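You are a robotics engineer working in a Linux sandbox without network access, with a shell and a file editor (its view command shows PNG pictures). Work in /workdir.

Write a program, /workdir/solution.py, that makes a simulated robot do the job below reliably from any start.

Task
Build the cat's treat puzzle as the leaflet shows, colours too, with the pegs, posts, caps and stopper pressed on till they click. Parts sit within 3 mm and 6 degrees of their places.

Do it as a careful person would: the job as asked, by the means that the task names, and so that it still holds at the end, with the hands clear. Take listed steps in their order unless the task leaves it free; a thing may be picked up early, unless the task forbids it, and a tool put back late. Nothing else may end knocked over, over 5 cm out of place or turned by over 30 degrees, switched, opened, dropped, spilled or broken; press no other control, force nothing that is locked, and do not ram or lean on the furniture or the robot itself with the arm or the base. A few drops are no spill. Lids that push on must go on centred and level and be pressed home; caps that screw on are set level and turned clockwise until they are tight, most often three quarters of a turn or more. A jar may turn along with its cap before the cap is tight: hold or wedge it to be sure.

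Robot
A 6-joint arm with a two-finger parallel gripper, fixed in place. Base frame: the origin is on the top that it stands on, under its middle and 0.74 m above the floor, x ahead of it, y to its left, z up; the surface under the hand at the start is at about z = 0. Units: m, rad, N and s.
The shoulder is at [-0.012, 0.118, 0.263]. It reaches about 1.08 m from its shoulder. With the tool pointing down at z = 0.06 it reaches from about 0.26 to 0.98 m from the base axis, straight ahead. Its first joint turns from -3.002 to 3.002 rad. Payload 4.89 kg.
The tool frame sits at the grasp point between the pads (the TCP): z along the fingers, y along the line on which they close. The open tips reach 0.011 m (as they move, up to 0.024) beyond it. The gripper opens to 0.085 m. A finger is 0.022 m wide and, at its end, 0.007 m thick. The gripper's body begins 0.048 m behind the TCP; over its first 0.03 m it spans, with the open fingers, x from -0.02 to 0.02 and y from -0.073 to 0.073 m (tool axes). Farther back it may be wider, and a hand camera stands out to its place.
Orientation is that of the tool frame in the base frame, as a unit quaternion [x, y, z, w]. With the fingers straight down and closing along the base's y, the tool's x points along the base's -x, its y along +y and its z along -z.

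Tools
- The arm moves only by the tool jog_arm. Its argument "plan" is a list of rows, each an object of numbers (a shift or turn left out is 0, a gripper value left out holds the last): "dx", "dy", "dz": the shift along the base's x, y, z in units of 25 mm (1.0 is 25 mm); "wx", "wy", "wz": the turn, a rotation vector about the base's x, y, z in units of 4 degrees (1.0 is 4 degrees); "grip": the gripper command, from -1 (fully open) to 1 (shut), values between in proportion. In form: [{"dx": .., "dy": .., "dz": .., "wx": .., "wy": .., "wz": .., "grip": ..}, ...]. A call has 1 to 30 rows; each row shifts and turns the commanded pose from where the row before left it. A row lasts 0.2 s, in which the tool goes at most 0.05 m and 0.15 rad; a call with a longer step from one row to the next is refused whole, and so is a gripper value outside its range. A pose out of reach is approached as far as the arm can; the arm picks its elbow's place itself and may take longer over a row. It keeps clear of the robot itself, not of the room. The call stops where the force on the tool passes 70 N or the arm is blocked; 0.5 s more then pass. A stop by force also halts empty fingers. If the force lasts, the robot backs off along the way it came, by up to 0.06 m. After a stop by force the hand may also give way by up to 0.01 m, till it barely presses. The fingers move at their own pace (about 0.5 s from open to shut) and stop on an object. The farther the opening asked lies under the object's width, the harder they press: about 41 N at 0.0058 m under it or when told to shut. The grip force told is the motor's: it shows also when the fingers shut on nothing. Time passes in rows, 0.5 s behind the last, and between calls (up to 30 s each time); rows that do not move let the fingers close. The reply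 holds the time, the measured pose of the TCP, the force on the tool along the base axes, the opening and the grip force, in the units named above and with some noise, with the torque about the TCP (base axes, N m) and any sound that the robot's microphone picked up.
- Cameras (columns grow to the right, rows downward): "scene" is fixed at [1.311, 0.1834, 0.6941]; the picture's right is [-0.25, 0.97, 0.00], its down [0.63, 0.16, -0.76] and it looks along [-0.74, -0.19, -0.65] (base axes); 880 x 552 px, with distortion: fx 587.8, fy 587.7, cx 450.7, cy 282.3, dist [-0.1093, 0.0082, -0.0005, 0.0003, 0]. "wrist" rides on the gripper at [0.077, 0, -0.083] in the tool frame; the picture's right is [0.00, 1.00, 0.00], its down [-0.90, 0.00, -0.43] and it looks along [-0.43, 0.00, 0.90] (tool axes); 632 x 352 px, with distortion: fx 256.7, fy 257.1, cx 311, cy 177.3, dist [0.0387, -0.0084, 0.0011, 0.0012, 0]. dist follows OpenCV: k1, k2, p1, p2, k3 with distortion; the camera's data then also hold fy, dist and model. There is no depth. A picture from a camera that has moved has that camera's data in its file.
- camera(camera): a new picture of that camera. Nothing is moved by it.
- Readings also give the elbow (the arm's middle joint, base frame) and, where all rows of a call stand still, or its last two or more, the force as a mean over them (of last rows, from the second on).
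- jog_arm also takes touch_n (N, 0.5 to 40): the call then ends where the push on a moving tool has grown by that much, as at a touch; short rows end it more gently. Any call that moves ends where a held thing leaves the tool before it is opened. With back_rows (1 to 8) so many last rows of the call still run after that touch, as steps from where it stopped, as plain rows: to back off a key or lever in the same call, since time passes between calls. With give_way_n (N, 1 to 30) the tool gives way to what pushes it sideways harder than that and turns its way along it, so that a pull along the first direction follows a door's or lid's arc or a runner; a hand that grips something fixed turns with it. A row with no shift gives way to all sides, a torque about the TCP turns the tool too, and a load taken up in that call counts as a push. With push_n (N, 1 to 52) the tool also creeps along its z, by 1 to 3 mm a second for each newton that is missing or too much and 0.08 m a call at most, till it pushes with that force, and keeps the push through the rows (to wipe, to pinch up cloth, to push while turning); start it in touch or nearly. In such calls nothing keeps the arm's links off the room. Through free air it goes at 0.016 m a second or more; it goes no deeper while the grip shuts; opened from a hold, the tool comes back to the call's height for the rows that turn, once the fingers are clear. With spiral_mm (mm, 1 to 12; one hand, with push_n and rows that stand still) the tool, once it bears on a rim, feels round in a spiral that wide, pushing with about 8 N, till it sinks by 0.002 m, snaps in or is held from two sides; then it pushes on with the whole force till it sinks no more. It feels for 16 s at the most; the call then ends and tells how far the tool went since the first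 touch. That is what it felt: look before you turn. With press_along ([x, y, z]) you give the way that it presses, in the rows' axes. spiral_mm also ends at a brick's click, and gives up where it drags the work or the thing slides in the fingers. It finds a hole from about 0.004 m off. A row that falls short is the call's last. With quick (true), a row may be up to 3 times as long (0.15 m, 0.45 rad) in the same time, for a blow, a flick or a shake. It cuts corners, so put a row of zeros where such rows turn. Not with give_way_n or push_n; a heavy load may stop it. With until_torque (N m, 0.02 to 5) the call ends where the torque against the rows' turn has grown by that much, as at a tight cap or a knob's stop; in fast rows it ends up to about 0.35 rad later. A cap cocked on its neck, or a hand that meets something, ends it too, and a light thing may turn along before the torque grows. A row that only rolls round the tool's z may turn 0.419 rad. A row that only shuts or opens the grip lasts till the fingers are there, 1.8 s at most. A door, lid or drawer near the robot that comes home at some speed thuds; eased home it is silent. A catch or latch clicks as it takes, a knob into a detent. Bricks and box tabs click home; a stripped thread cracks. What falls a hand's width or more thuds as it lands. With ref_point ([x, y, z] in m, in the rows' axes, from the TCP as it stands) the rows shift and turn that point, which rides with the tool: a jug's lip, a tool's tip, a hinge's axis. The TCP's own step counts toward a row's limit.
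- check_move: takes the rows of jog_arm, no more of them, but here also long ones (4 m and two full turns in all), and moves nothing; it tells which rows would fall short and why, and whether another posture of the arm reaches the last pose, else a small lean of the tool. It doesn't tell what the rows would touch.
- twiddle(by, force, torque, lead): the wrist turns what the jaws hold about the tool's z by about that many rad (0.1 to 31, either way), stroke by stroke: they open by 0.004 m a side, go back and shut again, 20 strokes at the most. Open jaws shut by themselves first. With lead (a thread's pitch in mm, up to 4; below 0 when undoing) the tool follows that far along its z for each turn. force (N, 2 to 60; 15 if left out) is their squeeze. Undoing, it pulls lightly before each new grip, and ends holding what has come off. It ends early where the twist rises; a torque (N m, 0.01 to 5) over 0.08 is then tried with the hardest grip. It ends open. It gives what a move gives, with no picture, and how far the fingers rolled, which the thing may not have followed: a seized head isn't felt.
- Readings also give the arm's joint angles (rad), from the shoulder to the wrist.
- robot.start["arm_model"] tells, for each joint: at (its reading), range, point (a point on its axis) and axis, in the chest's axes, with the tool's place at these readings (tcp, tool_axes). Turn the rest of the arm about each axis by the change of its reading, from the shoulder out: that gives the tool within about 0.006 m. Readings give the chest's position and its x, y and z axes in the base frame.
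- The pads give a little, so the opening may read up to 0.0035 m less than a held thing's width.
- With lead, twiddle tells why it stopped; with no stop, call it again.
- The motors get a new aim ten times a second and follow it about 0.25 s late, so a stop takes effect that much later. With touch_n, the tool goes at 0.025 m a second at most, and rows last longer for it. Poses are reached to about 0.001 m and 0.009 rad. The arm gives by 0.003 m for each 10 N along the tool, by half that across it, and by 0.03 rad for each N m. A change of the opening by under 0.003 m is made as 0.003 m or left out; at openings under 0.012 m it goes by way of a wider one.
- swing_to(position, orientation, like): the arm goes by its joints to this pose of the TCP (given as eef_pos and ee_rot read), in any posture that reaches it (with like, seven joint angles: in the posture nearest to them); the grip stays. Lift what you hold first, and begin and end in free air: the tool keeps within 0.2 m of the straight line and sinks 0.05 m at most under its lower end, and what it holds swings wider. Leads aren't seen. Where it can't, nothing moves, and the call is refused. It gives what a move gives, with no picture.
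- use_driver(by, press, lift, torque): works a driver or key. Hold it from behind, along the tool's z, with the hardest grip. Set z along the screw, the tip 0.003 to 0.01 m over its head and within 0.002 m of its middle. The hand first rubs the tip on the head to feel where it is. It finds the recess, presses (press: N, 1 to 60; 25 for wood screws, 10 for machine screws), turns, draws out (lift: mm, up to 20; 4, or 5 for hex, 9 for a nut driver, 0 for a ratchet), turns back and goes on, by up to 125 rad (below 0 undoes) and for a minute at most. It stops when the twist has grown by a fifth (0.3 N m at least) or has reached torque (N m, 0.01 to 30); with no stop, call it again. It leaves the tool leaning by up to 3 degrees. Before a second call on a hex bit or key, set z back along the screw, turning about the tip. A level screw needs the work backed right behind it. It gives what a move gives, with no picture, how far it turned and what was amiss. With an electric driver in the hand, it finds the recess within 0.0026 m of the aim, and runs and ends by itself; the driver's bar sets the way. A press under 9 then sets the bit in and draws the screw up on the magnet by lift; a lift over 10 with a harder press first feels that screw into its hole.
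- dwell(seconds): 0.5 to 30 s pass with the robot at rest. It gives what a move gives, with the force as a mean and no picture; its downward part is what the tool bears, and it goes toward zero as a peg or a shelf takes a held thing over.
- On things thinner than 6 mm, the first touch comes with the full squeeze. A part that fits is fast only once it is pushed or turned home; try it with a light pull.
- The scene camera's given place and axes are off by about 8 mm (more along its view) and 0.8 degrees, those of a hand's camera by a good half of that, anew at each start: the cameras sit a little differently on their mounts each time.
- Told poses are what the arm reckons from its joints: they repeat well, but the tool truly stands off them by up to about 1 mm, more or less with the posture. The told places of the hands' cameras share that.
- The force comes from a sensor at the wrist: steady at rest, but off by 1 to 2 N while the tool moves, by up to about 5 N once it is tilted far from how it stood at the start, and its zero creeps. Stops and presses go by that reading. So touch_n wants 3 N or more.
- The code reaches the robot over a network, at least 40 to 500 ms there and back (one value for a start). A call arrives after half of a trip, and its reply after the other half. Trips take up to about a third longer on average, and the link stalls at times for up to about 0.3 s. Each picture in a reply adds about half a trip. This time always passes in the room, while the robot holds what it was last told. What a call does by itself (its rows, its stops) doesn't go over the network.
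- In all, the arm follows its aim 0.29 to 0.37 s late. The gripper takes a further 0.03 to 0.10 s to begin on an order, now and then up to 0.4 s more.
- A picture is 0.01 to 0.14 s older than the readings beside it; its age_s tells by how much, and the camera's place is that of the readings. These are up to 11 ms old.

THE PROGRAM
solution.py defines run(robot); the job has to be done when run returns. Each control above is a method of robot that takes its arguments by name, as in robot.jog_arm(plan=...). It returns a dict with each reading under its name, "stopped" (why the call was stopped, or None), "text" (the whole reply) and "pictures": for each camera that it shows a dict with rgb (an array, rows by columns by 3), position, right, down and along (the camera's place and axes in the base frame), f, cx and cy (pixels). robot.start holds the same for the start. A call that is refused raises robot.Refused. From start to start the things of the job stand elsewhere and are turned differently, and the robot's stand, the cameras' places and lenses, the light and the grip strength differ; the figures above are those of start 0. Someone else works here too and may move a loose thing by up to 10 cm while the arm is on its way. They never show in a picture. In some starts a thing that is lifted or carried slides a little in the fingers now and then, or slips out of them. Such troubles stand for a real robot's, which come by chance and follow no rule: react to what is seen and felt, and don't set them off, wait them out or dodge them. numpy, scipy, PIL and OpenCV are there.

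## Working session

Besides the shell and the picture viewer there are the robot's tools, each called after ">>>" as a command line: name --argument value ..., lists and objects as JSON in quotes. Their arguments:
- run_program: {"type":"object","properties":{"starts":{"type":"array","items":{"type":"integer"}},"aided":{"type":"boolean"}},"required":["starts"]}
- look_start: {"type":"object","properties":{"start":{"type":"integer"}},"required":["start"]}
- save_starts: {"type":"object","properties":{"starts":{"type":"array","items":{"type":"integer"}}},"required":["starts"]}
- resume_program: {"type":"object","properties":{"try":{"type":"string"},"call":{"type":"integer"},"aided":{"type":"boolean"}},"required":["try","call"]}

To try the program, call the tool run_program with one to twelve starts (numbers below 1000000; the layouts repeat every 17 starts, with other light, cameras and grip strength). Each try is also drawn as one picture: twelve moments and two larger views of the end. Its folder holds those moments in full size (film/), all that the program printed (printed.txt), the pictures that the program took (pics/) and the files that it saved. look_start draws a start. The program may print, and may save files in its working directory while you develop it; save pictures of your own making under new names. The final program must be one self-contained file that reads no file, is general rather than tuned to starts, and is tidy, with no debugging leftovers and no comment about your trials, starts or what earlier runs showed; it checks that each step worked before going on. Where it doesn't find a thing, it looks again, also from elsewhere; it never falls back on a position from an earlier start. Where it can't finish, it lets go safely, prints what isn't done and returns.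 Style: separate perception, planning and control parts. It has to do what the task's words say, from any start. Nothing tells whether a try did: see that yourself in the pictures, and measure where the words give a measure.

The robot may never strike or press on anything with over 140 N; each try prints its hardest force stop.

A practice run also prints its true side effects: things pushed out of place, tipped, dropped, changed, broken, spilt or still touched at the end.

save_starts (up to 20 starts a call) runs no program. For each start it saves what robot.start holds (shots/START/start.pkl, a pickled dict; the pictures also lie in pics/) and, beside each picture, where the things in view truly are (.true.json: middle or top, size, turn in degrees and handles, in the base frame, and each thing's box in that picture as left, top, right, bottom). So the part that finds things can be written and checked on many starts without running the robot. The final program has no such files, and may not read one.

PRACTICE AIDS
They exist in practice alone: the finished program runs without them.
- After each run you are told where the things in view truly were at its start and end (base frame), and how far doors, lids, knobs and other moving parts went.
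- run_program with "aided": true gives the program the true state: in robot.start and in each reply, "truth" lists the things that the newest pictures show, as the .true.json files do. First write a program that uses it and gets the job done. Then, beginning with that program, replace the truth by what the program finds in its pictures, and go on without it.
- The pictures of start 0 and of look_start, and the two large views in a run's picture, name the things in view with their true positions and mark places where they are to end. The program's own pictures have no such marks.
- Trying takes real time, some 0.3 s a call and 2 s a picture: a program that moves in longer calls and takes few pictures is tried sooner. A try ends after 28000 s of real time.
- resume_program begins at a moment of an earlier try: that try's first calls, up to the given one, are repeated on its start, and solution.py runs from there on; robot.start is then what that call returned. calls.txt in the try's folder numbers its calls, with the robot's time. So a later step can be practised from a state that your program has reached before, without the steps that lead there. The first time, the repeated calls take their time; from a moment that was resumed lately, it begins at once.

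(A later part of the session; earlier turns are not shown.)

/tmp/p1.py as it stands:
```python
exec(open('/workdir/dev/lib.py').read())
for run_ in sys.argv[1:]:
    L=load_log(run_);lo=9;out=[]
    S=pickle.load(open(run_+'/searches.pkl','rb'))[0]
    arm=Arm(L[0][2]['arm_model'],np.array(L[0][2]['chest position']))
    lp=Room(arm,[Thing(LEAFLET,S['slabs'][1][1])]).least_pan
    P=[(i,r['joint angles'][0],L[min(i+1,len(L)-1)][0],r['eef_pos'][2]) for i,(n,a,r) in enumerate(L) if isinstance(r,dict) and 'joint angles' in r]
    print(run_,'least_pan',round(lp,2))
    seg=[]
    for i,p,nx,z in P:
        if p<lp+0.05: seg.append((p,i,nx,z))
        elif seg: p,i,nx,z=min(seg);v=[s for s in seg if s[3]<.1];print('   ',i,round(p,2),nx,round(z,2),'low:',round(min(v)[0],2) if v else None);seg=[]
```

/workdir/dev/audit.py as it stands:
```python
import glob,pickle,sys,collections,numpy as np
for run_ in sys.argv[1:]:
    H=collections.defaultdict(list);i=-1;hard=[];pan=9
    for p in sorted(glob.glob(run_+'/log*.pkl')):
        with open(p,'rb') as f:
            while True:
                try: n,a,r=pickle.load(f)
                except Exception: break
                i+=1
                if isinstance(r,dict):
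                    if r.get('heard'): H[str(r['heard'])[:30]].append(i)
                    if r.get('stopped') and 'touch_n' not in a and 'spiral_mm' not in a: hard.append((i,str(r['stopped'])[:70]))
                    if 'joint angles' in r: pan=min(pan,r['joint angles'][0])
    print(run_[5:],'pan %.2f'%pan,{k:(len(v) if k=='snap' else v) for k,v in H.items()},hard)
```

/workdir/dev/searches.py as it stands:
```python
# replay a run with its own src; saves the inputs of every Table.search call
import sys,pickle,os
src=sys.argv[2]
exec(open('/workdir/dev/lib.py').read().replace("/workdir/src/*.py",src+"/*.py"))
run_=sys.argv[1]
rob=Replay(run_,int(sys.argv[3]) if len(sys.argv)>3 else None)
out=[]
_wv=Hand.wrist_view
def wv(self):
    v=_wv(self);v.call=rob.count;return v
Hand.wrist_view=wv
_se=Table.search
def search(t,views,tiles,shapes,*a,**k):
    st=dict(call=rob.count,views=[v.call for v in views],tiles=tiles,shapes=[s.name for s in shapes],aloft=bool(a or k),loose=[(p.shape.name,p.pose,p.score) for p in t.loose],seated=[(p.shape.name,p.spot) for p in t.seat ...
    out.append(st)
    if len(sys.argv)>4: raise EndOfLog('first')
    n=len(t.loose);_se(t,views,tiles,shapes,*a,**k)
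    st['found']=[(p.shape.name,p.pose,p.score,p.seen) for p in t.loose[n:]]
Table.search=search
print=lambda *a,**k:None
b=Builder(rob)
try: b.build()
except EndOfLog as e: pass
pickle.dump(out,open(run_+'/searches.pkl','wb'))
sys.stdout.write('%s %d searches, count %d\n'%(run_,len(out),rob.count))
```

```bash
cd /workdir && awk -F'[][]' '$2>=668 && $2<=790' runs/023_start216/trace.txt | cut -c1-150; echo; awk -F'[][]' '$2>=415 && $2<=455' runs/023_start218/trace.txt | cut -c1-150
```

```text
[678]       track tray 0.86 178 [-0.18 -0.62  0.12] -0.01
[678]       refit tall peg 0.84 129 [0.24 0.06 0.2 ] tilt 0.0
[678]   take tall peg tilt 0 [ 530.62 -691.97   36.29]
[682]    pick w 18 open 34 cost 0.1 lean 0 to (-138, -22, 10)
[684]       hover 0.88 0.77 73 [-0.06 -0.12  0.01] 18.4
[687]       grip 16.3 [ 0.2  -0.28  0.52] [ 0.44 -0.11  0.59]
[687]       carry 21 rows, foot [15. 33. 42. 42. 42. 42. 42. 42. 42. 42. 40.]
[689]    seat (-138, -22, 10) cost 0.0 lean 0
[692]       load 0.65 [0.06 0.04 0.32] | swung 0.65 [0.05 0.05 0.27] -0.0 70
[692]       track board 0.72 129 [-0.47 -1.77  0.2 ] 0.04
[693]       aim error [-0.01 -0.56] [ 0.05 -0.09  0.2 ]
[695]       touch 6.3 [-0.4  0.9 -3.6] False
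[696]       push 12 4.6 [-0.99  3.68 10.85] False
[697]       push 22 3.7 [-1.39  5.49 20.23] False
[698]       push 27 3.5 [-1.21  6.15 26.53] False
[704]       verify tall peg 1 0.49 71 [-0.02 -0.1   0.03] 0.2
[710]       track board 0.72 128 [-0.21 -0.23  0.02] 0.04
[712]    press (-138, -22, 10) touch 5.7
[713]       push 25 5.0 [-1.91  1.7  22.39] False
[714]       push 38 4.8 [-3.16  2.16 37.11] False
[715]       push 52 4.3 [-4.69  3.37 51.27] False
[721]       verify tall peg 1 0.59 72 [-0.09  0.16  0.08] 0.1
[721] setback: the tall peg at (-138, -22) mm on the board did not click
[728]       track board 0.83 308 [-0.    0.48  0.05] -0.01
[728]       refit tall peg 0.86 118 [ 0.89 -0.45  5.4 ] tilt 2.6
[728]   take tall peg tilt 3 [ 479.03 -568.83   45.47]
[732]    pick w 18 open 34 cost 0.1 lean 3 to (-138, -22, 10)
[733]       hover 0.89 0.78 71 [ 0.01 -0.1  -0.27] 2.5
[737]       grip 18.0 [ 0.67 -0.62  0.27] [-0.42 -0.37  0.02]
[737]       carry 8 rows, foot [22. 29. 35. 42. 42. 42. 42. 40.]
[738]       bump stopped in row 2: the force on the tool changed by as much as was asked; the commanded pose now lies on the row's line, as far along 
[740]       load 0.43 [-0.05  0.26 -0.13] | swung 0.41 [-0.08  0.22 -0.31] 0.1 71
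[740] setback: the carried part met something
[740]       carry 13 rows, foot [42. 42. 42. 50. 57. 57. 57. 57. 51. 42. 42. 42. 40.]
[742]    seat (-46, -22, 10) cost 0.0 lean 0
[744]       load 0.54 [0.07 0.07 0.48] | swung 0.55 [0.08 0.07 0.49] -0.5 72
[744]       track board 0.81 153 [ 0.25 -0.32  0.12] -0.0
[744]       aim error [-0.28  0.42] [ 0.25  0.01 -0.03]
[746]       touch 5.0 [-0.4 -0.5  0.4] False
[747]       push 12 4.5 [-3.62  1.23 11.51] False
[748]       push 22 3.1 [-3.71  2.92 19.77] False
[749]       push 27 2.8 [-3.05  4.88 26.6 ] False
[754]       verify tall peg 1 0.53 71 [ 0.04 -0.01  0.01] 0.2
[760]       track board 0.81 155 [-0.13 -0.06 -0.06] 0.0
[761]    press (-46, -22, 10) touch 5.5
[762]       push 25 4.0 [-0.73  1.01 21.76] False
[763]       push 38 0.7 [-1.54  2.93 28.11] True
[772]       track tray 0.8 168 [-0.01  0.33 -0.21] -0.08
[772]       refit short peg 0.67 96 [ 0.42  0.6  -0.07] tilt 0.0
[772]   take short peg tilt 0 [ 532.21 -811.62   26.08]
[774]       no way: False
[774]       no way: False
[774]       no way: False
[776]    pick w 18 open 34 cost 2.1 lean 5 to (-46, -76, 10)
[777]       hover 0.72 0.69 55 [-0.67 -0.08 -0.02] 18.5
[781]       grip 18.0 [-0.6   0.18  1.2 ] [ 0.24 -0.32  0.59]
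[781]       carry 44 rows, foot [15. 42. 42. 42. 42. 42. 42. 63. 61.]
[785]    seat (-46, -76, 10) cost 0.5 lean 5
[787]       load 0.57 [ 0.03 -0.11  0.02] | swung 0.58 [ 0.04 -0.1   0.12] 0.5 61
[787]       track board 0.74 90 [-0.58  0.32 -0.06] -0.05
[789]       aim error [ 0.01 -0.69] [0.   0.25 0.22]

[415]       track tray 0.84 166 [-0.23 -0.23 -0.  ] -0.05
[415]       refit fence 0.79 252 [ 0.33 -0.4   0.13] tilt 0.0
[415]   take fence tilt 0 [898.02 118.92  26.14]
[419]    pick w 12 open 28 cost 0.7 lean 0 to (78, -78, 10)
[420]       hover 0.76 0.72 144 [-0.35 -0.18 -0.  ] 0.2
[423]       grip 11.9 [-0.3  -0.93  0.25] [ 0.12  0.17 -0.14]
[423]       carry 35 rows, foot [15. 42. 42. 42. 42. 42. 42. 42. 42.]
[426]    seat (78, -78, 10) cost 0.1 lean 0
[428]       load 0.64 [ 0.75 -0.18  4.48] | swung 0.64 [ 0.47 -0.14  4.84] -0.9 112
[428]       track board 0.61 92 [ 1.02  0.65 -0.16] 0.27
[428]       carry 3 rows, foot [42. 42. 40.]
[429]    seat (78, -78, 10) cost 0.0 lean 0
[431]       load 0.65 [-0.06 -0.17  0.11] | swung 0.65 [-0.07 -0.16  0.08] 0.0 100
[431]       track board 0.57 88 [ 0.06 -0.08 -0.01] -0.03
[432]       aim error [ 0.35 -0.04] [-0.14 -0.29 -0.18]
[434]       touch 12.9 [-0.2 -0.4  1.3] False
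[435]       SPIRAL [-2.19 -2.42  6.36] [-0.91 -0.93  6.99] False  it sank and bears again, or is h
[436] setback: the fence did not go into its place
[436]       carry 12 rows, foot [21. 28. 35. 42. 43. 43. 43. 43. 43. 43. 43. 40.]
[438]    seat (78, -26, 10) cost 0.4 lean 0
[439]       load 0.6 [ 0.1  -0.12  0.68] | swung 0.63 [-0.07 -0.13 -0.16] -2.5 98
[439]       track board 0.66 93 [-1.02 -0.76  0.1 ] -0.27
[440]       aim error [0.27 0.29] [-0.11 -0.11 -0.05]
[442]       touch 8.8 [-0.8 -1.   0.9] False
[443]       SPIRAL [-5.33  1.98 -1.93] [-0.46 -0.74  6.78] False 
[444]       push 12 -1.9 [-12.18   1.2   11.23] False
[448]       verify fence 1 0.16 132 [-0.03  0.04 -0.02] 0.1
```

```bash
cd /workdir && export OMP_NUM_THREADS=1; python dev/searches.py runs/023_start221 dev/src_023 80 first; python /tmp/p1.py runs/023_start221; grep -E "leaflet" runs/023_start221/trace.txt;  awk -F'[][]' '$2>=600 && $2<=650' runs/023_start221/trace.txt | cut -c1-150
```

```text
runs/023_start221 1 searches, count 40
runs/023_start221 least_pan -0.87
    28 -0.87 camera 0.18 low: None
    227 -0.94 camera 0.13 low: -0.86
    258 -1.31 jog_arm 0.14 low: -1.12
    290 -1.26 jog_arm 0.14 low: -1.25
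    351 -1.37 jog_arm 0.14 low: -1.37
    381 -1.37 camera 0.14 low: -1.16
    482 -1.13 jog_arm 0.06 low: -1.13
    523 -0.91 camera 0.1 low: -0.91
    545 -0.98 camera 0.13 low: -0.89
    581 -1.04 camera 0.1 low: -1.04
    612 -1.01 camera 0.08 low: -1.01
    635 -1.26 camera 0.13 low: -1.16
[13]    leaflet 0 0.63 [478.85 108.2    0.54] 46.41413407567105
[220]    leaflet moved 0.44 0.61 [28.47 20.83 -1.04]
[223]    leaflet 0 0.6 [508.07 128.12   0.54] 45.85596272343906
[677]    leaflet 0 0.61 [518.24 123.83   0.63] 47.491143227094085
[607]       track tray 0.88 120 [-0.03 -0.08  0.08] -0.09
[607]       refit short peg 0.68 98 [ 0.01 -0.06  0.09] tilt 0.0
[607]   take short peg tilt 0 [ 449.48 -364.39   26.02]
[611]    pick w 18 open 34 cost 1.0 lean 0 to (-92, -22, 10)
[613]       hover 0.64 0.73 55 [ 0.22 -0.09  0.04] 5.1
[616]       grip 17.9 [ 0.05 -0.17  0.24] [-1.3   0.48  0.76]
[616]       carry 33 rows, foot [15. 42. 42. 42. 42. 59. 70. 64. 40.]
[619]    seat (-92, -22, 10) cost 0.5 lean 0
[621]       load 0.51 [-0.06 -0.05 -0.21] | swung 0.53 [-0.17 -0.06 -0.05] -0.7 60
[621]       track board 0.78 144 [ 0.7   0.08 -0.09] -0.06
[621]       aim error [-0.   -0.11] [-0.08 -0.32  0.22]
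[623]       touch 5.5 [ 0.1 -0.3  0.8] False
[624]       push 15 4.4 [-3.77  2.11 15.13] False
[625]       push 27 -0.1 [-6.3   3.95 23.82] True
[636]       track tray 0.93 223 [-0.14  0.62 -0.16] 0.05
[636]       refit short peg 0.74 99 [ 0.11  0.42 -0.06] tilt 0.0
[636]   take short peg tilt 0 [ 369.05 -370.36   25.87]
[640]    pick w 18 open 34 cost 1.1 lean 0 to (-46, -76, 10)
[642]       hover 0.68 0.72 54 [-0.21  0.14  0.03] 1.3
[645]       grip 17.9 [-0.1   0.15  0.1 ] [ 0.3  -0.35 -0.19]
[645]       carry 45 rows, foot [13. 42. 42. 42. 42. 42. 42. 52. 62.]
[649]    seat (-46, -76, 10) cost 0.1 lean 0
```

>>> run_program --starts '[222,223,224,226,228,230,231,234,241,247]' --aided false

```text
start 222: the program ran to its end; ended at 1244 s after 702 calls; force stops 0; side effects: none; picture: runs/024_start222/film.png
truly, at the start (base frame, m): cat puzzle board middle [0.375, -0.434, 0.011], turned 2.0 degrees; treat cup middle [-0.001, -0.41, 0.035], turned 0.0 degrees; red cup cover middle [0.072, -0.327, 0.031], turned 0.0 degrees; treat cup middle [0.077, -0.428, 0.035], turned -60.0 degrees; yellow cup cover middle [0.141, -0.311, 0.031], turned -141.0 degrees; treat cup middle [0.145, -0.41, 0.035], turned 0.0 degrees; blue cup cover middle [-0.001, -0.327, 0.031], turned 0.0 degrees; wavy fence middle [0.703, -0.547, 0.026], turned 0.0 degrees; wavy fence middle [0.703, -0.497, 0.026], turned 0.0 degrees; treat tube middle [0.771, -0.407, 0.05], turned 179.0 degrees; tall peg middle [0.012, -0.537, 0.036], turned 0.0 degrees; short peg middle [0.012, -0.483, 0.026], turned 0.0 degrees; tall peg middle [0.016, -0.588, 0.008], turned -105.0 degrees; short peg middle [0.072, -0.537, 0.026], turned 0.0 degrees; tall peg middle [0.132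, -0.483, 0.036], turned 0.0 degrees; short peg middle [0.072, -0.483, 0.026], turned 76.0 degrees
truly, at the end (base frame, m): cat puzzle board middle [0.37, -0.434, 0.011], turned 2.0 degrees; treat cup middle [0.373, -0.372, 0.027], turned -109.0 degrees; red cup cover middle [0.24, -0.376, 0.05], turned 58.0 degrees; treat cup middle [0.306, -0.375, 0.027], turned -23.0 degrees; yellow cup cover middle [0.306, -0.375, 0.05], turned -133.0 degrees; treat cup middle [0.24, -0.377, 0.027], turned 20.0 degrees; blue cup cover middle [0.372, -0.372, 0.05], turned -63.0 degrees; wavy fence middle [0.449, -0.458, 0.03], turned 2.0 degrees; wavy fence middle [0.452, -0.509, 0.03], turned 2.0 degrees; treat tube middle [0.474, -0.374, 0.069], turned -178.0 degrees; tall peg middle [0.281, -0.514, 0.04], turned 62.0 degrees; short peg middle [0.327, -0.512, 0.03], turned 76.0 degrees; tall peg middle [0.325, -0.458, 0.04], turned -134.0 degrees; short peg middle [0.279, -0.46, 0.03], turned -14.0 degrees; tall peg middle [0.233, -0.461, 0.04], turned 25.0 degrees; short peg middle [0.235, -0.515, 0.03], turned 127.0 degrees
the puzzle is built
leaflet 1 mm 0 deg
calls 702 real 1595s waited 1379s began 07:21:43

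start 223: the program ran to its end; ended at 1490 s after 756 calls; force stops 0; side effects: none; picture: runs/024_start223/film.png
truly, at the start (base frame, m): cat puzzle board middle [0.492, -0.438, 0.011], turned 2.0 degrees; treat cup middle [0.099, -0.46, 0.035], turned 0.0 degrees; red cup cover middle [0.172, -0.377, 0.031], turned 0.0 degrees; treat cup middle [0.172, -0.46, 0.035], turned 0.0 degrees; yellow cup cover middle [0.245, -0.377, 0.031], turned 0.0 degrees; treat cup middle [0.245, -0.46, 0.035], turned 0.0 degrees; blue cup cover middle [0.105, -0.32, 0.021], turned -50.0 degrees; wavy fence middle [0.788, -0.587, 0.026], turned 0.0 degrees; wavy fence middle [0.788, -0.537, 0.026], turned 0.0 degrees; treat tube middle [0.883, -0.459, 0.05], turned 154.0 degrees; tall peg middle [0.112, -0.587, 0.036], turned 0.0 degrees; short peg middle [0.112, -0.533, 0.026], turned 0.0 degrees; tall peg middle [0.293, -0.597, 0.008], turned -169.0 degrees; short peg middle [0.162, -0.627, 0.009], turned 7.0 degrees; tall peg middle [0.232, -0.533, 0.036], turned 0.0 degrees; short peg middle [0.232, -0.587, 0.026], turned 0.0 degrees
truly, at the end (base frame, m): cat puzzle board middle [0.492, -0.438, 0.011], turned 2.0 degrees; treat cup middle [0.495, -0.376, 0.027], turned 44.0 degrees; red cup cover middle [0.362, -0.38, 0.05], turned 55.0 degrees; treat cup middle [0.429, -0.379, 0.027], turned 51.0 degrees; yellow cup cover middle [0.428, -0.379, 0.05], turned 22.0 degrees; treat cup middle [0.362, -0.38, 0.027], turned 31.0 degrees; blue cup cover middle [0.495, -0.377, 0.05], turned -135.0 degrees; wavy fence middle [0.57, -0.462, 0.03], turned 2.0 degrees; wavy fence middle [0.572, -0.514, 0.03], turned 2.0 degrees; treat tube middle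 [0.596, -0.38, 0.069], turned -178.0 degrees; tall peg middle [0.447, -0.462, 0.04], turned 93.0 degrees; short peg middle [0.401, -0.463, 0.03], turned 6.0 degrees; tall peg middle [0.402, -0.517, 0.04], turned 69.0 degrees; short peg middle [0.356, -0.518, 0.03], turned -179.0 degrees; tall peg middle [0.355, -0.464, 0.04], turned 32.0 degrees; short peg middle [0.448, -0.516, 0.03], turned -18.0 degrees
the puzzle is built
leaflet 0 mm 0 deg
calls 756 real 1760s waited 1537s began 07:21:28

start 224: the program ran to its end; ended at 1418 s after 809 calls; force stops 0; side effects: none; picture: runs/024_start224/film.png
truly, at the start (base frame, m): cat puzzle board middle [0.492, -0.448, 0.011], turned 1.0 degrees; treat cup middle [0.103, -0.441, 0.035], turned 4.0 degrees; red cup cover middle [0.172, -0.277, 0.013], turned 83.0 degrees; treat cup middle [0.169, -0.527, 0.035], turned 36.0 degrees; yellow cup cover middle [0.245, -0.377, 0.031], turned 0.0 degrees; treat cup middle [0.245, -0.46, 0.035], turned 0.0 degrees; blue cup cover middle [0.078, -0.609, 0.031], turned 98.0 degrees; wavy fence middle [0.796, -0.602, 0.026], turned 1.0 degrees; wavy fence middle [0.795, -0.552, 0.026], turned 1.0 degrees; treat tube middle [0.848, -0.484, 0.05], turned 1.0 degrees; tall peg middle [0.283, -0.628, 0.008], turned -53.0 degrees; short peg middle [0.112, -0.533, 0.026], turned 0.0 degrees; tall peg middle [0.186, -0.637, 0.008], turned -80.0 degrees; short peg middle [0.09, -0.318, 0.009], turned -115.0 degrees; tall peg middle [0.232, -0.533, 0.036], turned 0.0 degrees; short peg middle [0.232, -0.587, 0.026], turned 0.0 degrees
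truly, at the end (base frame, m): cat puzzle board middle [0.493, -0.448, 0.011], turned 1.0 degrees; treat cup middle [0.496, -0.386, 0.027], turned 85.0 degrees; red cup cover middle [0.364, -0.389, 0.05], turned 107.0 degrees; treat cup middle [0.43, -0.387, 0.027], turned 105.0 degrees; yellow cup cover middle [0.43, -0.388, 0.05], turned 43.0 degrees; treat cup middle [0.364, -0.388, 0.027], turned 33.0 degrees; blue cup cover middle [0.496, -0.386, 0.05], turned 139.0 degrees; wavy fence middle [0.571, -0.473, 0.03], turned 1.0 degrees; wavy fence middle [0.572, -0.525, 0.03], turned 1.0 degrees; treat tube middle [0.597, -0.39, 0.069], turned 1.0 degrees; tall peg middle [0.402, -0.525, 0.04], turned 151.0 degrees; short peg middle [0.401, -0.471, 0.03], turned 14.0 degrees; tall peg middle [0.447, -0.47, 0.04], turned -30.0 degrees; short peg middle [0.448, -0.524, 0.03], turned -14.0 degrees; tall peg middle [0.355, -0.472, 0.04], turned -6.0 degrees; short peg middle [0.356, -0.526, 0.03], turned 49.0 degrees
the puzzle is built
leaflet 0 mm 0 deg
calls 809 real 1699s waited 1495s began 07:21:29

start 226: the program ran to its end; ended at 1525 s after 823 calls; force stops 0; side effects: none; picture: runs/024_start226/film.png
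truly, at the start (base frame, m): cat puzzle board middle [0.502, -0.423, 0.011], turned 86.0 degrees; treat cup middle [0.44, -0.803, 0.035], turned 148.0 degrees; red cup cover middle [0.335, -0.747, 0.031], turned 11.0 degrees; treat cup middle [0.449, -0.74, 0.035], turned 89.0 degrees; yellow cup cover middle [0.336, -0.673, 0.031], turned 180.0 degrees; treat cup middle [0.467, -0.662, 0.035], turned -50.0 degrees; blue cup cover middle [0.365, -0.812, 0.031], turned 89.0 degrees; wavy fence middle [0.598, -0.102, 0.026], turned 92.0 degrees; wavy fence middle [0.548, -0.104, 0.026], turned 92.0 degrees; treat tube middle [0.481, -0.026, 0.05], turned 175.0 degrees; tall peg middle [0.638, -0.828, 0.008], turned -39.0 degrees; short peg middle [0.521, -0.801, 0.026], turned 89.0 degrees; tall peg middle [0.522, -0.741, 0.036], turned 89.0 degrees; short peg middle [0.643, -0.644, 0.009], turned -69.0 degrees; tall peg middle [0.523, -0.681, 0.036], turned 89.0 degrees; short peg middle [0.577, -0.682, 0.026], turned 89.0 degrees
truly, at the end (base frame, m): cat puzzle board middle [0.501, -0.423, 0.011], turned 86.0 degrees; treat cup middle [0.44, -0.414, 0.027], turned -124.0 degrees; red cup cover middle [0.431, -0.546, 0.05], turned 20.0 degrees; treat cup middle [0.436, -0.48, 0.027], turned 88.0 degrees; yellow cup cover middle [0.435, -0.48, 0.05], turned 154.0 degrees; treat cup middle [0.431, -0.546, 0.027], turned -48.0 degrees; blue cup cover middle [0.439, -0.413, 0.05], turned 171.0 degrees; wavy fence middle [0.533, -0.347, 0.03], turned 85.0 degrees; wavy fence middle [0.585, -0.35, 0.03], turned 86.0 degrees; treat tube middle [0.453, -0.314, 0.069], turned -94.0 degrees; tall peg middle [0.52, -0.471, 0.04], turned -152.0 degrees; short peg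 middle [0.574, -0.474, 0.03], turned 76.0 degrees; tall peg middle [0.571, -0.52, 0.04], turned 78.0 degrees; short peg middle [0.567, -0.566, 0.03], turned -106.0 degrees; tall peg middle [0.514, -0.562, 0.04], turned 105.0 degrees; short peg middle [0.517, -0.516, 0.03], turned 82.0 degrees
the puzzle is built
leaflet 0 mm 0 deg
calls 823 real 1833s waited 1609s began 07:21:29

start 228: the program ran to its end; ended at 1559 s after 871 calls; force stops 0; side effects: none; picture: runs/024_start228/film.png
truly, at the start (base frame, m): cat puzzle board middle [0.419, -0.466, 0.011], turned 1.0 degrees; treat cup middle [0.049, -0.46, 0.035], turned 0.0 degrees; red cup cover middle [0.112, -0.295, 0.013], turned -57.0 degrees; treat cup middle [0.122, -0.46, 0.035], turned 0.0 degrees; yellow cup cover middle [0.195, -0.377, 0.031], turned 0.0 degrees; treat cup middle [0.206, -0.454, 0.035], turned 98.0 degrees; blue cup cover middle [0.092, -0.375, 0.031], turned 2.0 degrees; wavy fence middle [0.748, -0.568, 0.026], turned 1.0 degrees; wavy fence middle [0.747, -0.518, 0.026], turned 1.0 degrees; treat tube middle [0.801, -0.45, 0.05], turned 1.0 degrees; tall peg middle [0.241, -0.624, 0.008], turned -7.0 degrees; short peg middle [0.196, -0.632, 0.009], turned -21.0 degrees; tall peg middle [0.122, -0.533, 0.036], turned 0.0 degrees; short peg middle [0.104, -0.637, 0.009], turned -115.0 degrees; tall peg middle [0.182, -0.533, 0.036], turned 0.0 degrees; short peg middle [0.182, -0.587, 0.026], turned 0.0 degrees
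truly, at the end (base frame, m): cat puzzle board middle [0.419, -0.466, 0.011], turned 1.0 degrees; treat cup middle [0.422, -0.404, 0.027], turned 28.0 degrees; red cup cover middle [0.29, -0.407, 0.05], turned -11.0 degrees; treat cup middle [0.356, -0.406, 0.027], turned -3.0 degrees; yellow cup cover middle [0.355, -0.406, 0.05], turned 48.0 degrees; treat cup middle [0.29, -0.407, 0.027], turned 114.0 degrees; blue cup cover middle [0.422, -0.405, 0.05], turned 45.0 degrees; wavy fence middle [0.497, -0.491, 0.03], turned 1.0 degrees; wavy fence middle [0.499, -0.543, 0.03], turned 1.0 degrees; treat tube middle [0.523, -0.407, 0.069], turned 1.0 degrees; tall peg middle [0.373, -0.489, 0.04], turned -177.0 degrees; short peg middle [0.375, -0.543, 0.03], turned -176.0 degrees; tall peg middle [0.329, -0.544, 0.04], turned -1.0 degrees; short peg middle [0.328, -0.49, 0.03], turned -138.0 degrees; tall peg middle [0.282, -0.491, 0.04], turned 29.0 degrees; short peg middle [0.283, -0.545, 0.03], turned -2.0 degrees
the puzzle is built
leaflet 0 mm 0 deg
calls 871 real 1795s waited 1575s began 07:21:59

start 230: the program ran to its end; ended at 1900 s after 1011 calls; force stops 0; side effects: none; picture: runs/024_start230/film.png
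truly, at the start (base frame, m): cat puzzle board middle [0.482, -0.387, 0.011], turned 0.0 degrees; treat cup middle [0.081, -0.491, 0.035], turned 133.0 degrees; red cup cover middle [0.164, -0.229, 0.013], turned -5.0 degrees; treat cup middle [0.171, -0.406, 0.035], turned 2.0 degrees; yellow cup cover middle [0.23, -0.309, 0.031], turned 54.0 degrees; treat cup middle [0.244, -0.403, 0.035], turned 2.0 degrees; blue cup cover middle [0.102, -0.309, 0.031], turned 124.0 degrees; wavy fence middle [0.783, -0.553, 0.026], turned -2.0 degrees; wavy fence middle [0.784, -0.503, 0.026], turned -2.0 degrees; treat tube middle [0.855, -0.438, 0.05], turned 97.0 degrees; tall peg middle [0.24, -0.579, 0.008], turned -114.0 degrees; short peg middle [0.133, -0.578, 0.009], turned 168.0 degrees; tall peg middle [0.174, -0.479, 0.036], turned 2.0 degrees; short peg middle [0.176, -0.533, 0.026], turned 2.0 degrees; tall peg middle [0.234, -0.477, 0.036], turned 2.0 degrees; short peg middle [0.236, -0.531, 0.026], turned 2.0 degrees
truly, at the end (base frame, m): cat puzzle board middle [0.48, -0.387, 0.011], turned 0.0 degrees; treat cup middle [0.485, -0.326, 0.027], turned -179.0 degrees; red cup cover middle [0.353, -0.326, 0.05], turned 53.0 degrees; treat cup middle [0.418, -0.325, 0.027], turned 70.0 degrees; yellow cup cover middle [0.419, -0.325, 0.05], turned 52.0 degrees; treat cup middle [0.353, -0.325, 0.027], turned 36.0 degrees; blue cup cover middle [0.484, -0.326, 0.05], turned 139.0 degrees; wavy fence middle [0.558, -0.414, 0.03], turned 0.0 degrees; wavy fence middle [0.557, -0.465, 0.03], turned 0.0 degrees; treat tube middle [0.585, -0.331, 0.069], turned 0.0 degrees; tall peg middle [0.433, -0.409, 0.04], turned 149.0 degrees; short peg middle [0.434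, -0.463, 0.03], turned 145.0 degrees; tall peg middle [0.388, -0.463, 0.04], turned 57.0 degrees; short peg middle [0.388, -0.409, 0.03], turned -7.0 degrees; tall peg middle [0.342, -0.409, 0.04], turned 18.0 degrees; short peg middle [0.342, -0.463, 0.03], turned -3.0 degrees
the puzzle is built
leaflet 3 mm 1 deg
calls 1011 real 2105s waited 1863s began 07:21:40

start 231: the program ran to its end; ended at 1263 s after 676 calls; force stops 0; side effects: none; picture: runs/024_start231/film.png
truly, at the start (base frame, m): cat puzzle board middle [0.671, -0.013, 0.011], turned 44.0 degrees; treat cup middle [0.372, -0.26, 0.035], turned 45.0 degrees; red cup cover middle [0.365, -0.15, 0.031], turned 45.0 degrees; treat cup middle [0.571, -0.344, 0.021], turned 44.0 degrees; yellow cup cover middle [0.408, -0.1, 0.031], turned -104.0 degrees; treat cup middle [0.425, -0.196, 0.035], turned 176.0 degrees; blue cup cover middle [0.254, -0.156, 0.013], turned 82.0 degrees; wavy fence middle [1.002, 0.146, 0.026], turned 50.0 degrees; wavy fence middle [0.964, 0.178, 0.026], turned 50.0 degrees; treat tube middle [0.948, 0.263, 0.05], turned 50.0 degrees; tall peg middle [0.471, -0.341, 0.036], turned 45.0 degrees; short peg middle [0.433, -0.303, 0.026], turned 45.0 degrees; tall peg middle [0.507, -0.388, 0.008], turned -64.0 degrees; short peg middle [0.64, -0.265, 0.009], turned 26.0 degrees; tall peg middle [0.518, -0.218, 0.036], turned 45.0 degrees; short peg middle [0.556, -0.256, 0.026], turned 45.0 degrees
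truly, at the end (base frame, m): cat puzzle board middle [0.672, -0.013, 0.011], turned 44.0 degrees; treat cup middle [0.632, 0.034, 0.027], turned 37.0 degrees; red cup cover middle [0.536, -0.058, 0.05], turned 65.0 degrees; treat cup middle [0.584, -0.012, 0.027], turned 162.0 degrees; yellow cup cover middle [0.584, -0.012, 0.05], turned -50.0 degrees; treat cup middle [0.537, -0.058, 0.027], turned 179.0 degrees; blue cup cover middle [0.632, 0.035, 0.05], turned 146.0 degrees; wavy fence middle [0.745, 0.022, 0.03], turned 44.0 degrees; wavy fence middle [0.782, -0.015, 0.03], turned 44.0 degrees; treat tube middle [0.708, 0.1, 0.069], turned 44.0 degrees; tall peg middle [0.654, -0.061, 0.04], turned 131.0 degrees; short peg middle [0.621, -0.093, 0.03], turned 51.0 degrees; tall peg middle [0.588, -0.125, 0.04], turned 13.0 degrees; short peg middle [0.625, -0.164, 0.03], turned -122.0 degrees; tall peg middle [0.659, -0.132, 0.04], turned 43.0 degrees; short peg middle [0.691, -0.1, 0.03], turned 73.0 degrees
the puzzle is built
leaflet 0 mm 0 deg
calls 676 real 1576s waited 1369s began 07:21:42

start 234: the program ran to its end; ended at 1395 s after 710 calls; force stops 0; side effects: none; picture: runs/024_start234/film.png
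truly, at the start (base frame, m): cat puzzle board middle [0.479, -0.499, 0.011], turned -3.0 degrees; treat cup middle [0.13, -0.314, 0.025], turned 169.0 degrees; red cup cover middle [0.172, -0.377, 0.031], turned 0.0 degrees; treat cup middle [0.15, -0.448, 0.035], turned 30.0 degrees; yellow cup cover middle [0.215, -0.299, 0.013], turned 6.0 degrees; treat cup middle [0.254, -0.42, 0.035], turned 168.0 degrees; blue cup cover middle [0.099, -0.377, 0.031], turned 0.0 degrees; wavy fence middle [0.807, -0.604, 0.026], turned 1.0 degrees; wavy fence middle [0.807, -0.554, 0.026], turned 1.0 degrees; treat tube middle [0.889, -0.489, 0.05], turned 70.0 degrees; tall peg middle [0.112, -0.587, 0.036], turned 0.0 degrees; short peg middle [0.112, -0.533, 0.026], turned 0.0 degrees; tall peg middle [0.172, -0.533, 0.036], turned 0.0 degrees; short peg middle [0.172, -0.587, 0.026], turned 0.0 degrees; tall peg middle [0.232, -0.533, 0.036], turned 0.0 degrees; short peg middle [0.232, -0.587, 0.026], turned 0.0 degrees
truly, at the end (base frame, m): cat puzzle board middle [0.483, -0.497, 0.011], turned -3.0 degrees; treat cup middle [0.359, -0.429, 0.027], turned -122.0 degrees; red cup cover middle [0.358, -0.429, 0.05], turned 46.0 degrees; treat cup middle [0.49, -0.436, 0.027], turned 12.0 degrees; yellow cup cover middle [0.425, -0.433, 0.05], turned 25.0 degrees; treat cup middle [0.425, -0.432, 0.027], turned 166.0 degrees; blue cup cover middle [0.491, -0.436, 0.05], turned 106.0 degrees; wavy fence middle [0.56, -0.528, 0.03], turned -3.0 degrees; wavy fence middle [0.557, -0.58, 0.03], turned -3.0 degrees; treat tube middle [0.59, -0.446, 0.069], turned -3.0 degrees; tall peg middle [0.436, -0.517, 0.04], turned 16.0 degrees; short peg middle [0.433, -0.57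, 0.03], turned 14.0 degrees; tall peg middle [0.387, -0.568, 0.04], turned -15.0 degrees; short peg middle [0.39, -0.514, 0.03], turned 9.0 degrees; tall peg middle [0.344, -0.511, 0.04], turned 1.0 degrees; short peg middle [0.341, -0.565, 0.03], turned -7.0 degrees
the puzzle is built
leaflet 1 mm 0 deg
calls 710 real 1724s waited 1498s began 07:21:29

start 241: the program ran to its end; ended at 1612 s after 898 calls; force stops 0; side effects: none; picture: runs/024_start241/film.png
truly, at the start (base frame, m): cat puzzle board middle [0.492, -0.448, 0.011], turned 1.0 degrees; treat cup middle [0.103, -0.441, 0.035], turned 4.0 degrees; red cup cover middle [0.172, -0.277, 0.013], turned 83.0 degrees; treat cup middle [0.169, -0.527, 0.035], turned 36.0 degrees; yellow cup cover middle [0.245, -0.377, 0.031], turned 0.0 degrees; treat cup middle [0.245, -0.46, 0.035], turned 0.0 degrees; blue cup cover middle [0.078, -0.609, 0.031], turned 98.0 degrees; wavy fence middle [0.796, -0.602, 0.026], turned 1.0 degrees; wavy fence middle [0.795, -0.552, 0.026], turned 1.0 degrees; treat tube middle [0.848, -0.484, 0.05], turned 1.0 degrees; tall peg middle [0.283, -0.628, 0.008], turned -53.0 degrees; short peg middle [0.112, -0.533, 0.026], turned 0.0 degrees; tall peg middle [0.186, -0.637, 0.008], turned -80.0 degrees; short peg middle [0.09, -0.318, 0.009], turned -115.0 degrees; tall peg middle [0.232, -0.533, 0.036], turned 0.0 degrees; short peg middle [0.232, -0.587, 0.026], turned 0.0 degrees
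truly, at the end (base frame, m): cat puzzle board middle [0.493, -0.448, 0.011], turned 1.0 degrees; treat cup middle [0.43, -0.387, 0.027], turned 75.0 degrees; red cup cover middle [0.364, -0.388, 0.05], turned 79.0 degrees; treat cup middle [0.496, -0.386, 0.027], turned 15.0 degrees; yellow cup cover middle [0.43, -0.386, 0.05], turned -10.0 degrees; treat cup middle [0.364, -0.388, 0.027], turned 40.0 degrees; blue cup cover middle [0.495, -0.385, 0.05], turned 131.0 degrees; wavy fence middle [0.571, -0.473, 0.03], turned 1.0 degrees; wavy fence middle [0.572, -0.525, 0.03], turned 0.0 degrees; treat tube middle [0.597, -0.391, 0.069], turned 1.0 degrees; tall peg middle [0.355, -0.471, 0.04], turned -29.0 degrees; short peg middle [0.447, -0.524, 0.03], turned -11.0 degrees; tall peg middle [0.402, -0.525, 0.04], turned -44.0 degrees; short peg middle [0.401, -0.471, 0.03], turned -74.0 degrees; tall peg middle [0.447, -0.47, 0.04], turned -8.0 degrees; short peg middle [0.355, -0.525, 0.031], turned 30.0 degrees
truly, parts that move: pizza box right front ear turns from 90 (shut) to 0 (open) degrees: -0 at the start, -0 to -0 on the way, -0 at the end
the puzzle is built
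calls 898 real 1852s waited 1625s began 07:21:42

start 247: the program ran to its end; ended at 1597 s after 870 calls; force stops 0; side effects: none; picture: runs/024_start247/film.png
truly, at the start (base frame, m): cat puzzle board middle [0.482, -0.387, 0.011], turned 0.0 degrees; treat cup middle [0.081, -0.491, 0.035], turned 133.0 degrees; red cup cover middle [0.164, -0.229, 0.013], turned -5.0 degrees; treat cup middle [0.171, -0.406, 0.035], turned 2.0 degrees; yellow cup cover middle [0.23, -0.309, 0.031], turned 54.0 degrees; treat cup middle [0.244, -0.403, 0.035], turned 2.0 degrees; blue cup cover middle [0.102, -0.309, 0.031], turned 124.0 degrees; wavy fence middle [0.783, -0.553, 0.026], turned -2.0 degrees; wavy fence middle [0.784, -0.503, 0.026], turned -2.0 degrees; treat tube middle [0.855, -0.438, 0.05], turned 97.0 degrees; tall peg middle [0.24, -0.579, 0.008], turned -114.0 degrees; short peg middle [0.133, -0.578, 0.009], turned 168.0 degrees; tall peg middle [0.174, -0.479, 0.036], turned 2.0 degrees; short peg middle [0.176, -0.533, 0.026], turned 2.0 degrees; tall peg middle [0.234, -0.477, 0.036], turned 2.0 degrees; short peg middle [0.236, -0.531, 0.026], turned 2.0 degrees
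truly, at the end (base frame, m): cat puzzle board middle [0.482, -0.386, 0.011], turned -1.0 degrees; treat cup middle [0.487, -0.325, 0.027], turned 165.0 degrees; red cup cover middle [0.355, -0.323, 0.05], turned 58.0 degrees; treat cup middle [0.421, -0.324, 0.027], turned 0.0 degrees; yellow cup cover middle [0.421, -0.324, 0.05], turned 57.0 degrees; treat cup middle [0.355, -0.323, 0.027], turned 15.0 degrees; blue cup cover middle [0.487, -0.325, 0.05], turned 132.0 degrees; wavy fence middle [0.56, -0.414, 0.03], turned -1.0 degrees; wavy fence middle [0.56, -0.466, 0.03], turned -1.0 degrees; treat tube middle [0.588, -0.332, 0.069], turned -1.0 degrees; tall peg middle [0.436, -0.408, 0.04], turned 173.0 degrees; short peg middle [0.435, -0.462, 0.03], turned -165.0 degrees; tall peg middle [0.389, -0.462, 0.04], turned 54.0 degrees; short peg middle [0.39, -0.408, 0.03], turned 10.0 degrees; tall peg middle [0.344, -0.407, 0.04], turned 4.0 degrees; short peg middle [0.343, -0.461, 0.03], turned 36.0 degrees
the puzzle is built
calls 870 real 1851s waited 1625s began 07:21:57
```

```bash
cd /workdir && python dev/audit.py runs/024_start* 2>&1 | tail -60
```

```text
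024_start222 pan -1.83 {'snap': 11} []
024_start223 pan -1.86 {'snap': 11} []
024_start224 pan -2.03 {'snap': 11} []
024_start226 pan -1.52 {'snap': 11} []
024_start228 pan -1.80 {'snap': 11} []
024_start230 pan -1.81 {'snap': 11} []
024_start231 pan -1.73 {'snap': 11} []
024_start234 pan -1.80 {'snap': 11} []
024_start241 pan -2.03 {'snap': 11} []
024_start247 pan -1.76 {'snap': 11} []
```

```bash
cd /workdir && cat dev/build.sh && wc -l src/*.py && diff -r src dev/src_023 && echo same
```

```text
cd /workdir
if [ $# -eq 0 ]; then cat src/*.py | grep -v '# DEV$' > solution.py; else cat src/*.py > solution.py; fi
for h in "$@"; do cat dev/$h.py >> solution.py; done
python -c "import ast;ast.parse(open('/workdir/solution.py').read())" && wc -l solution.py
   103 src/00_geometry.py
   477 src/10_models.py
   425 src/20_vision.py
   282 src/30_finding.py
   266 src/40_motion.py
   389 src/50_grasps.py
   234 src/60_control.py
   264 src/70_survey.py
   433 src/80_build.py
  2873 total
same
```

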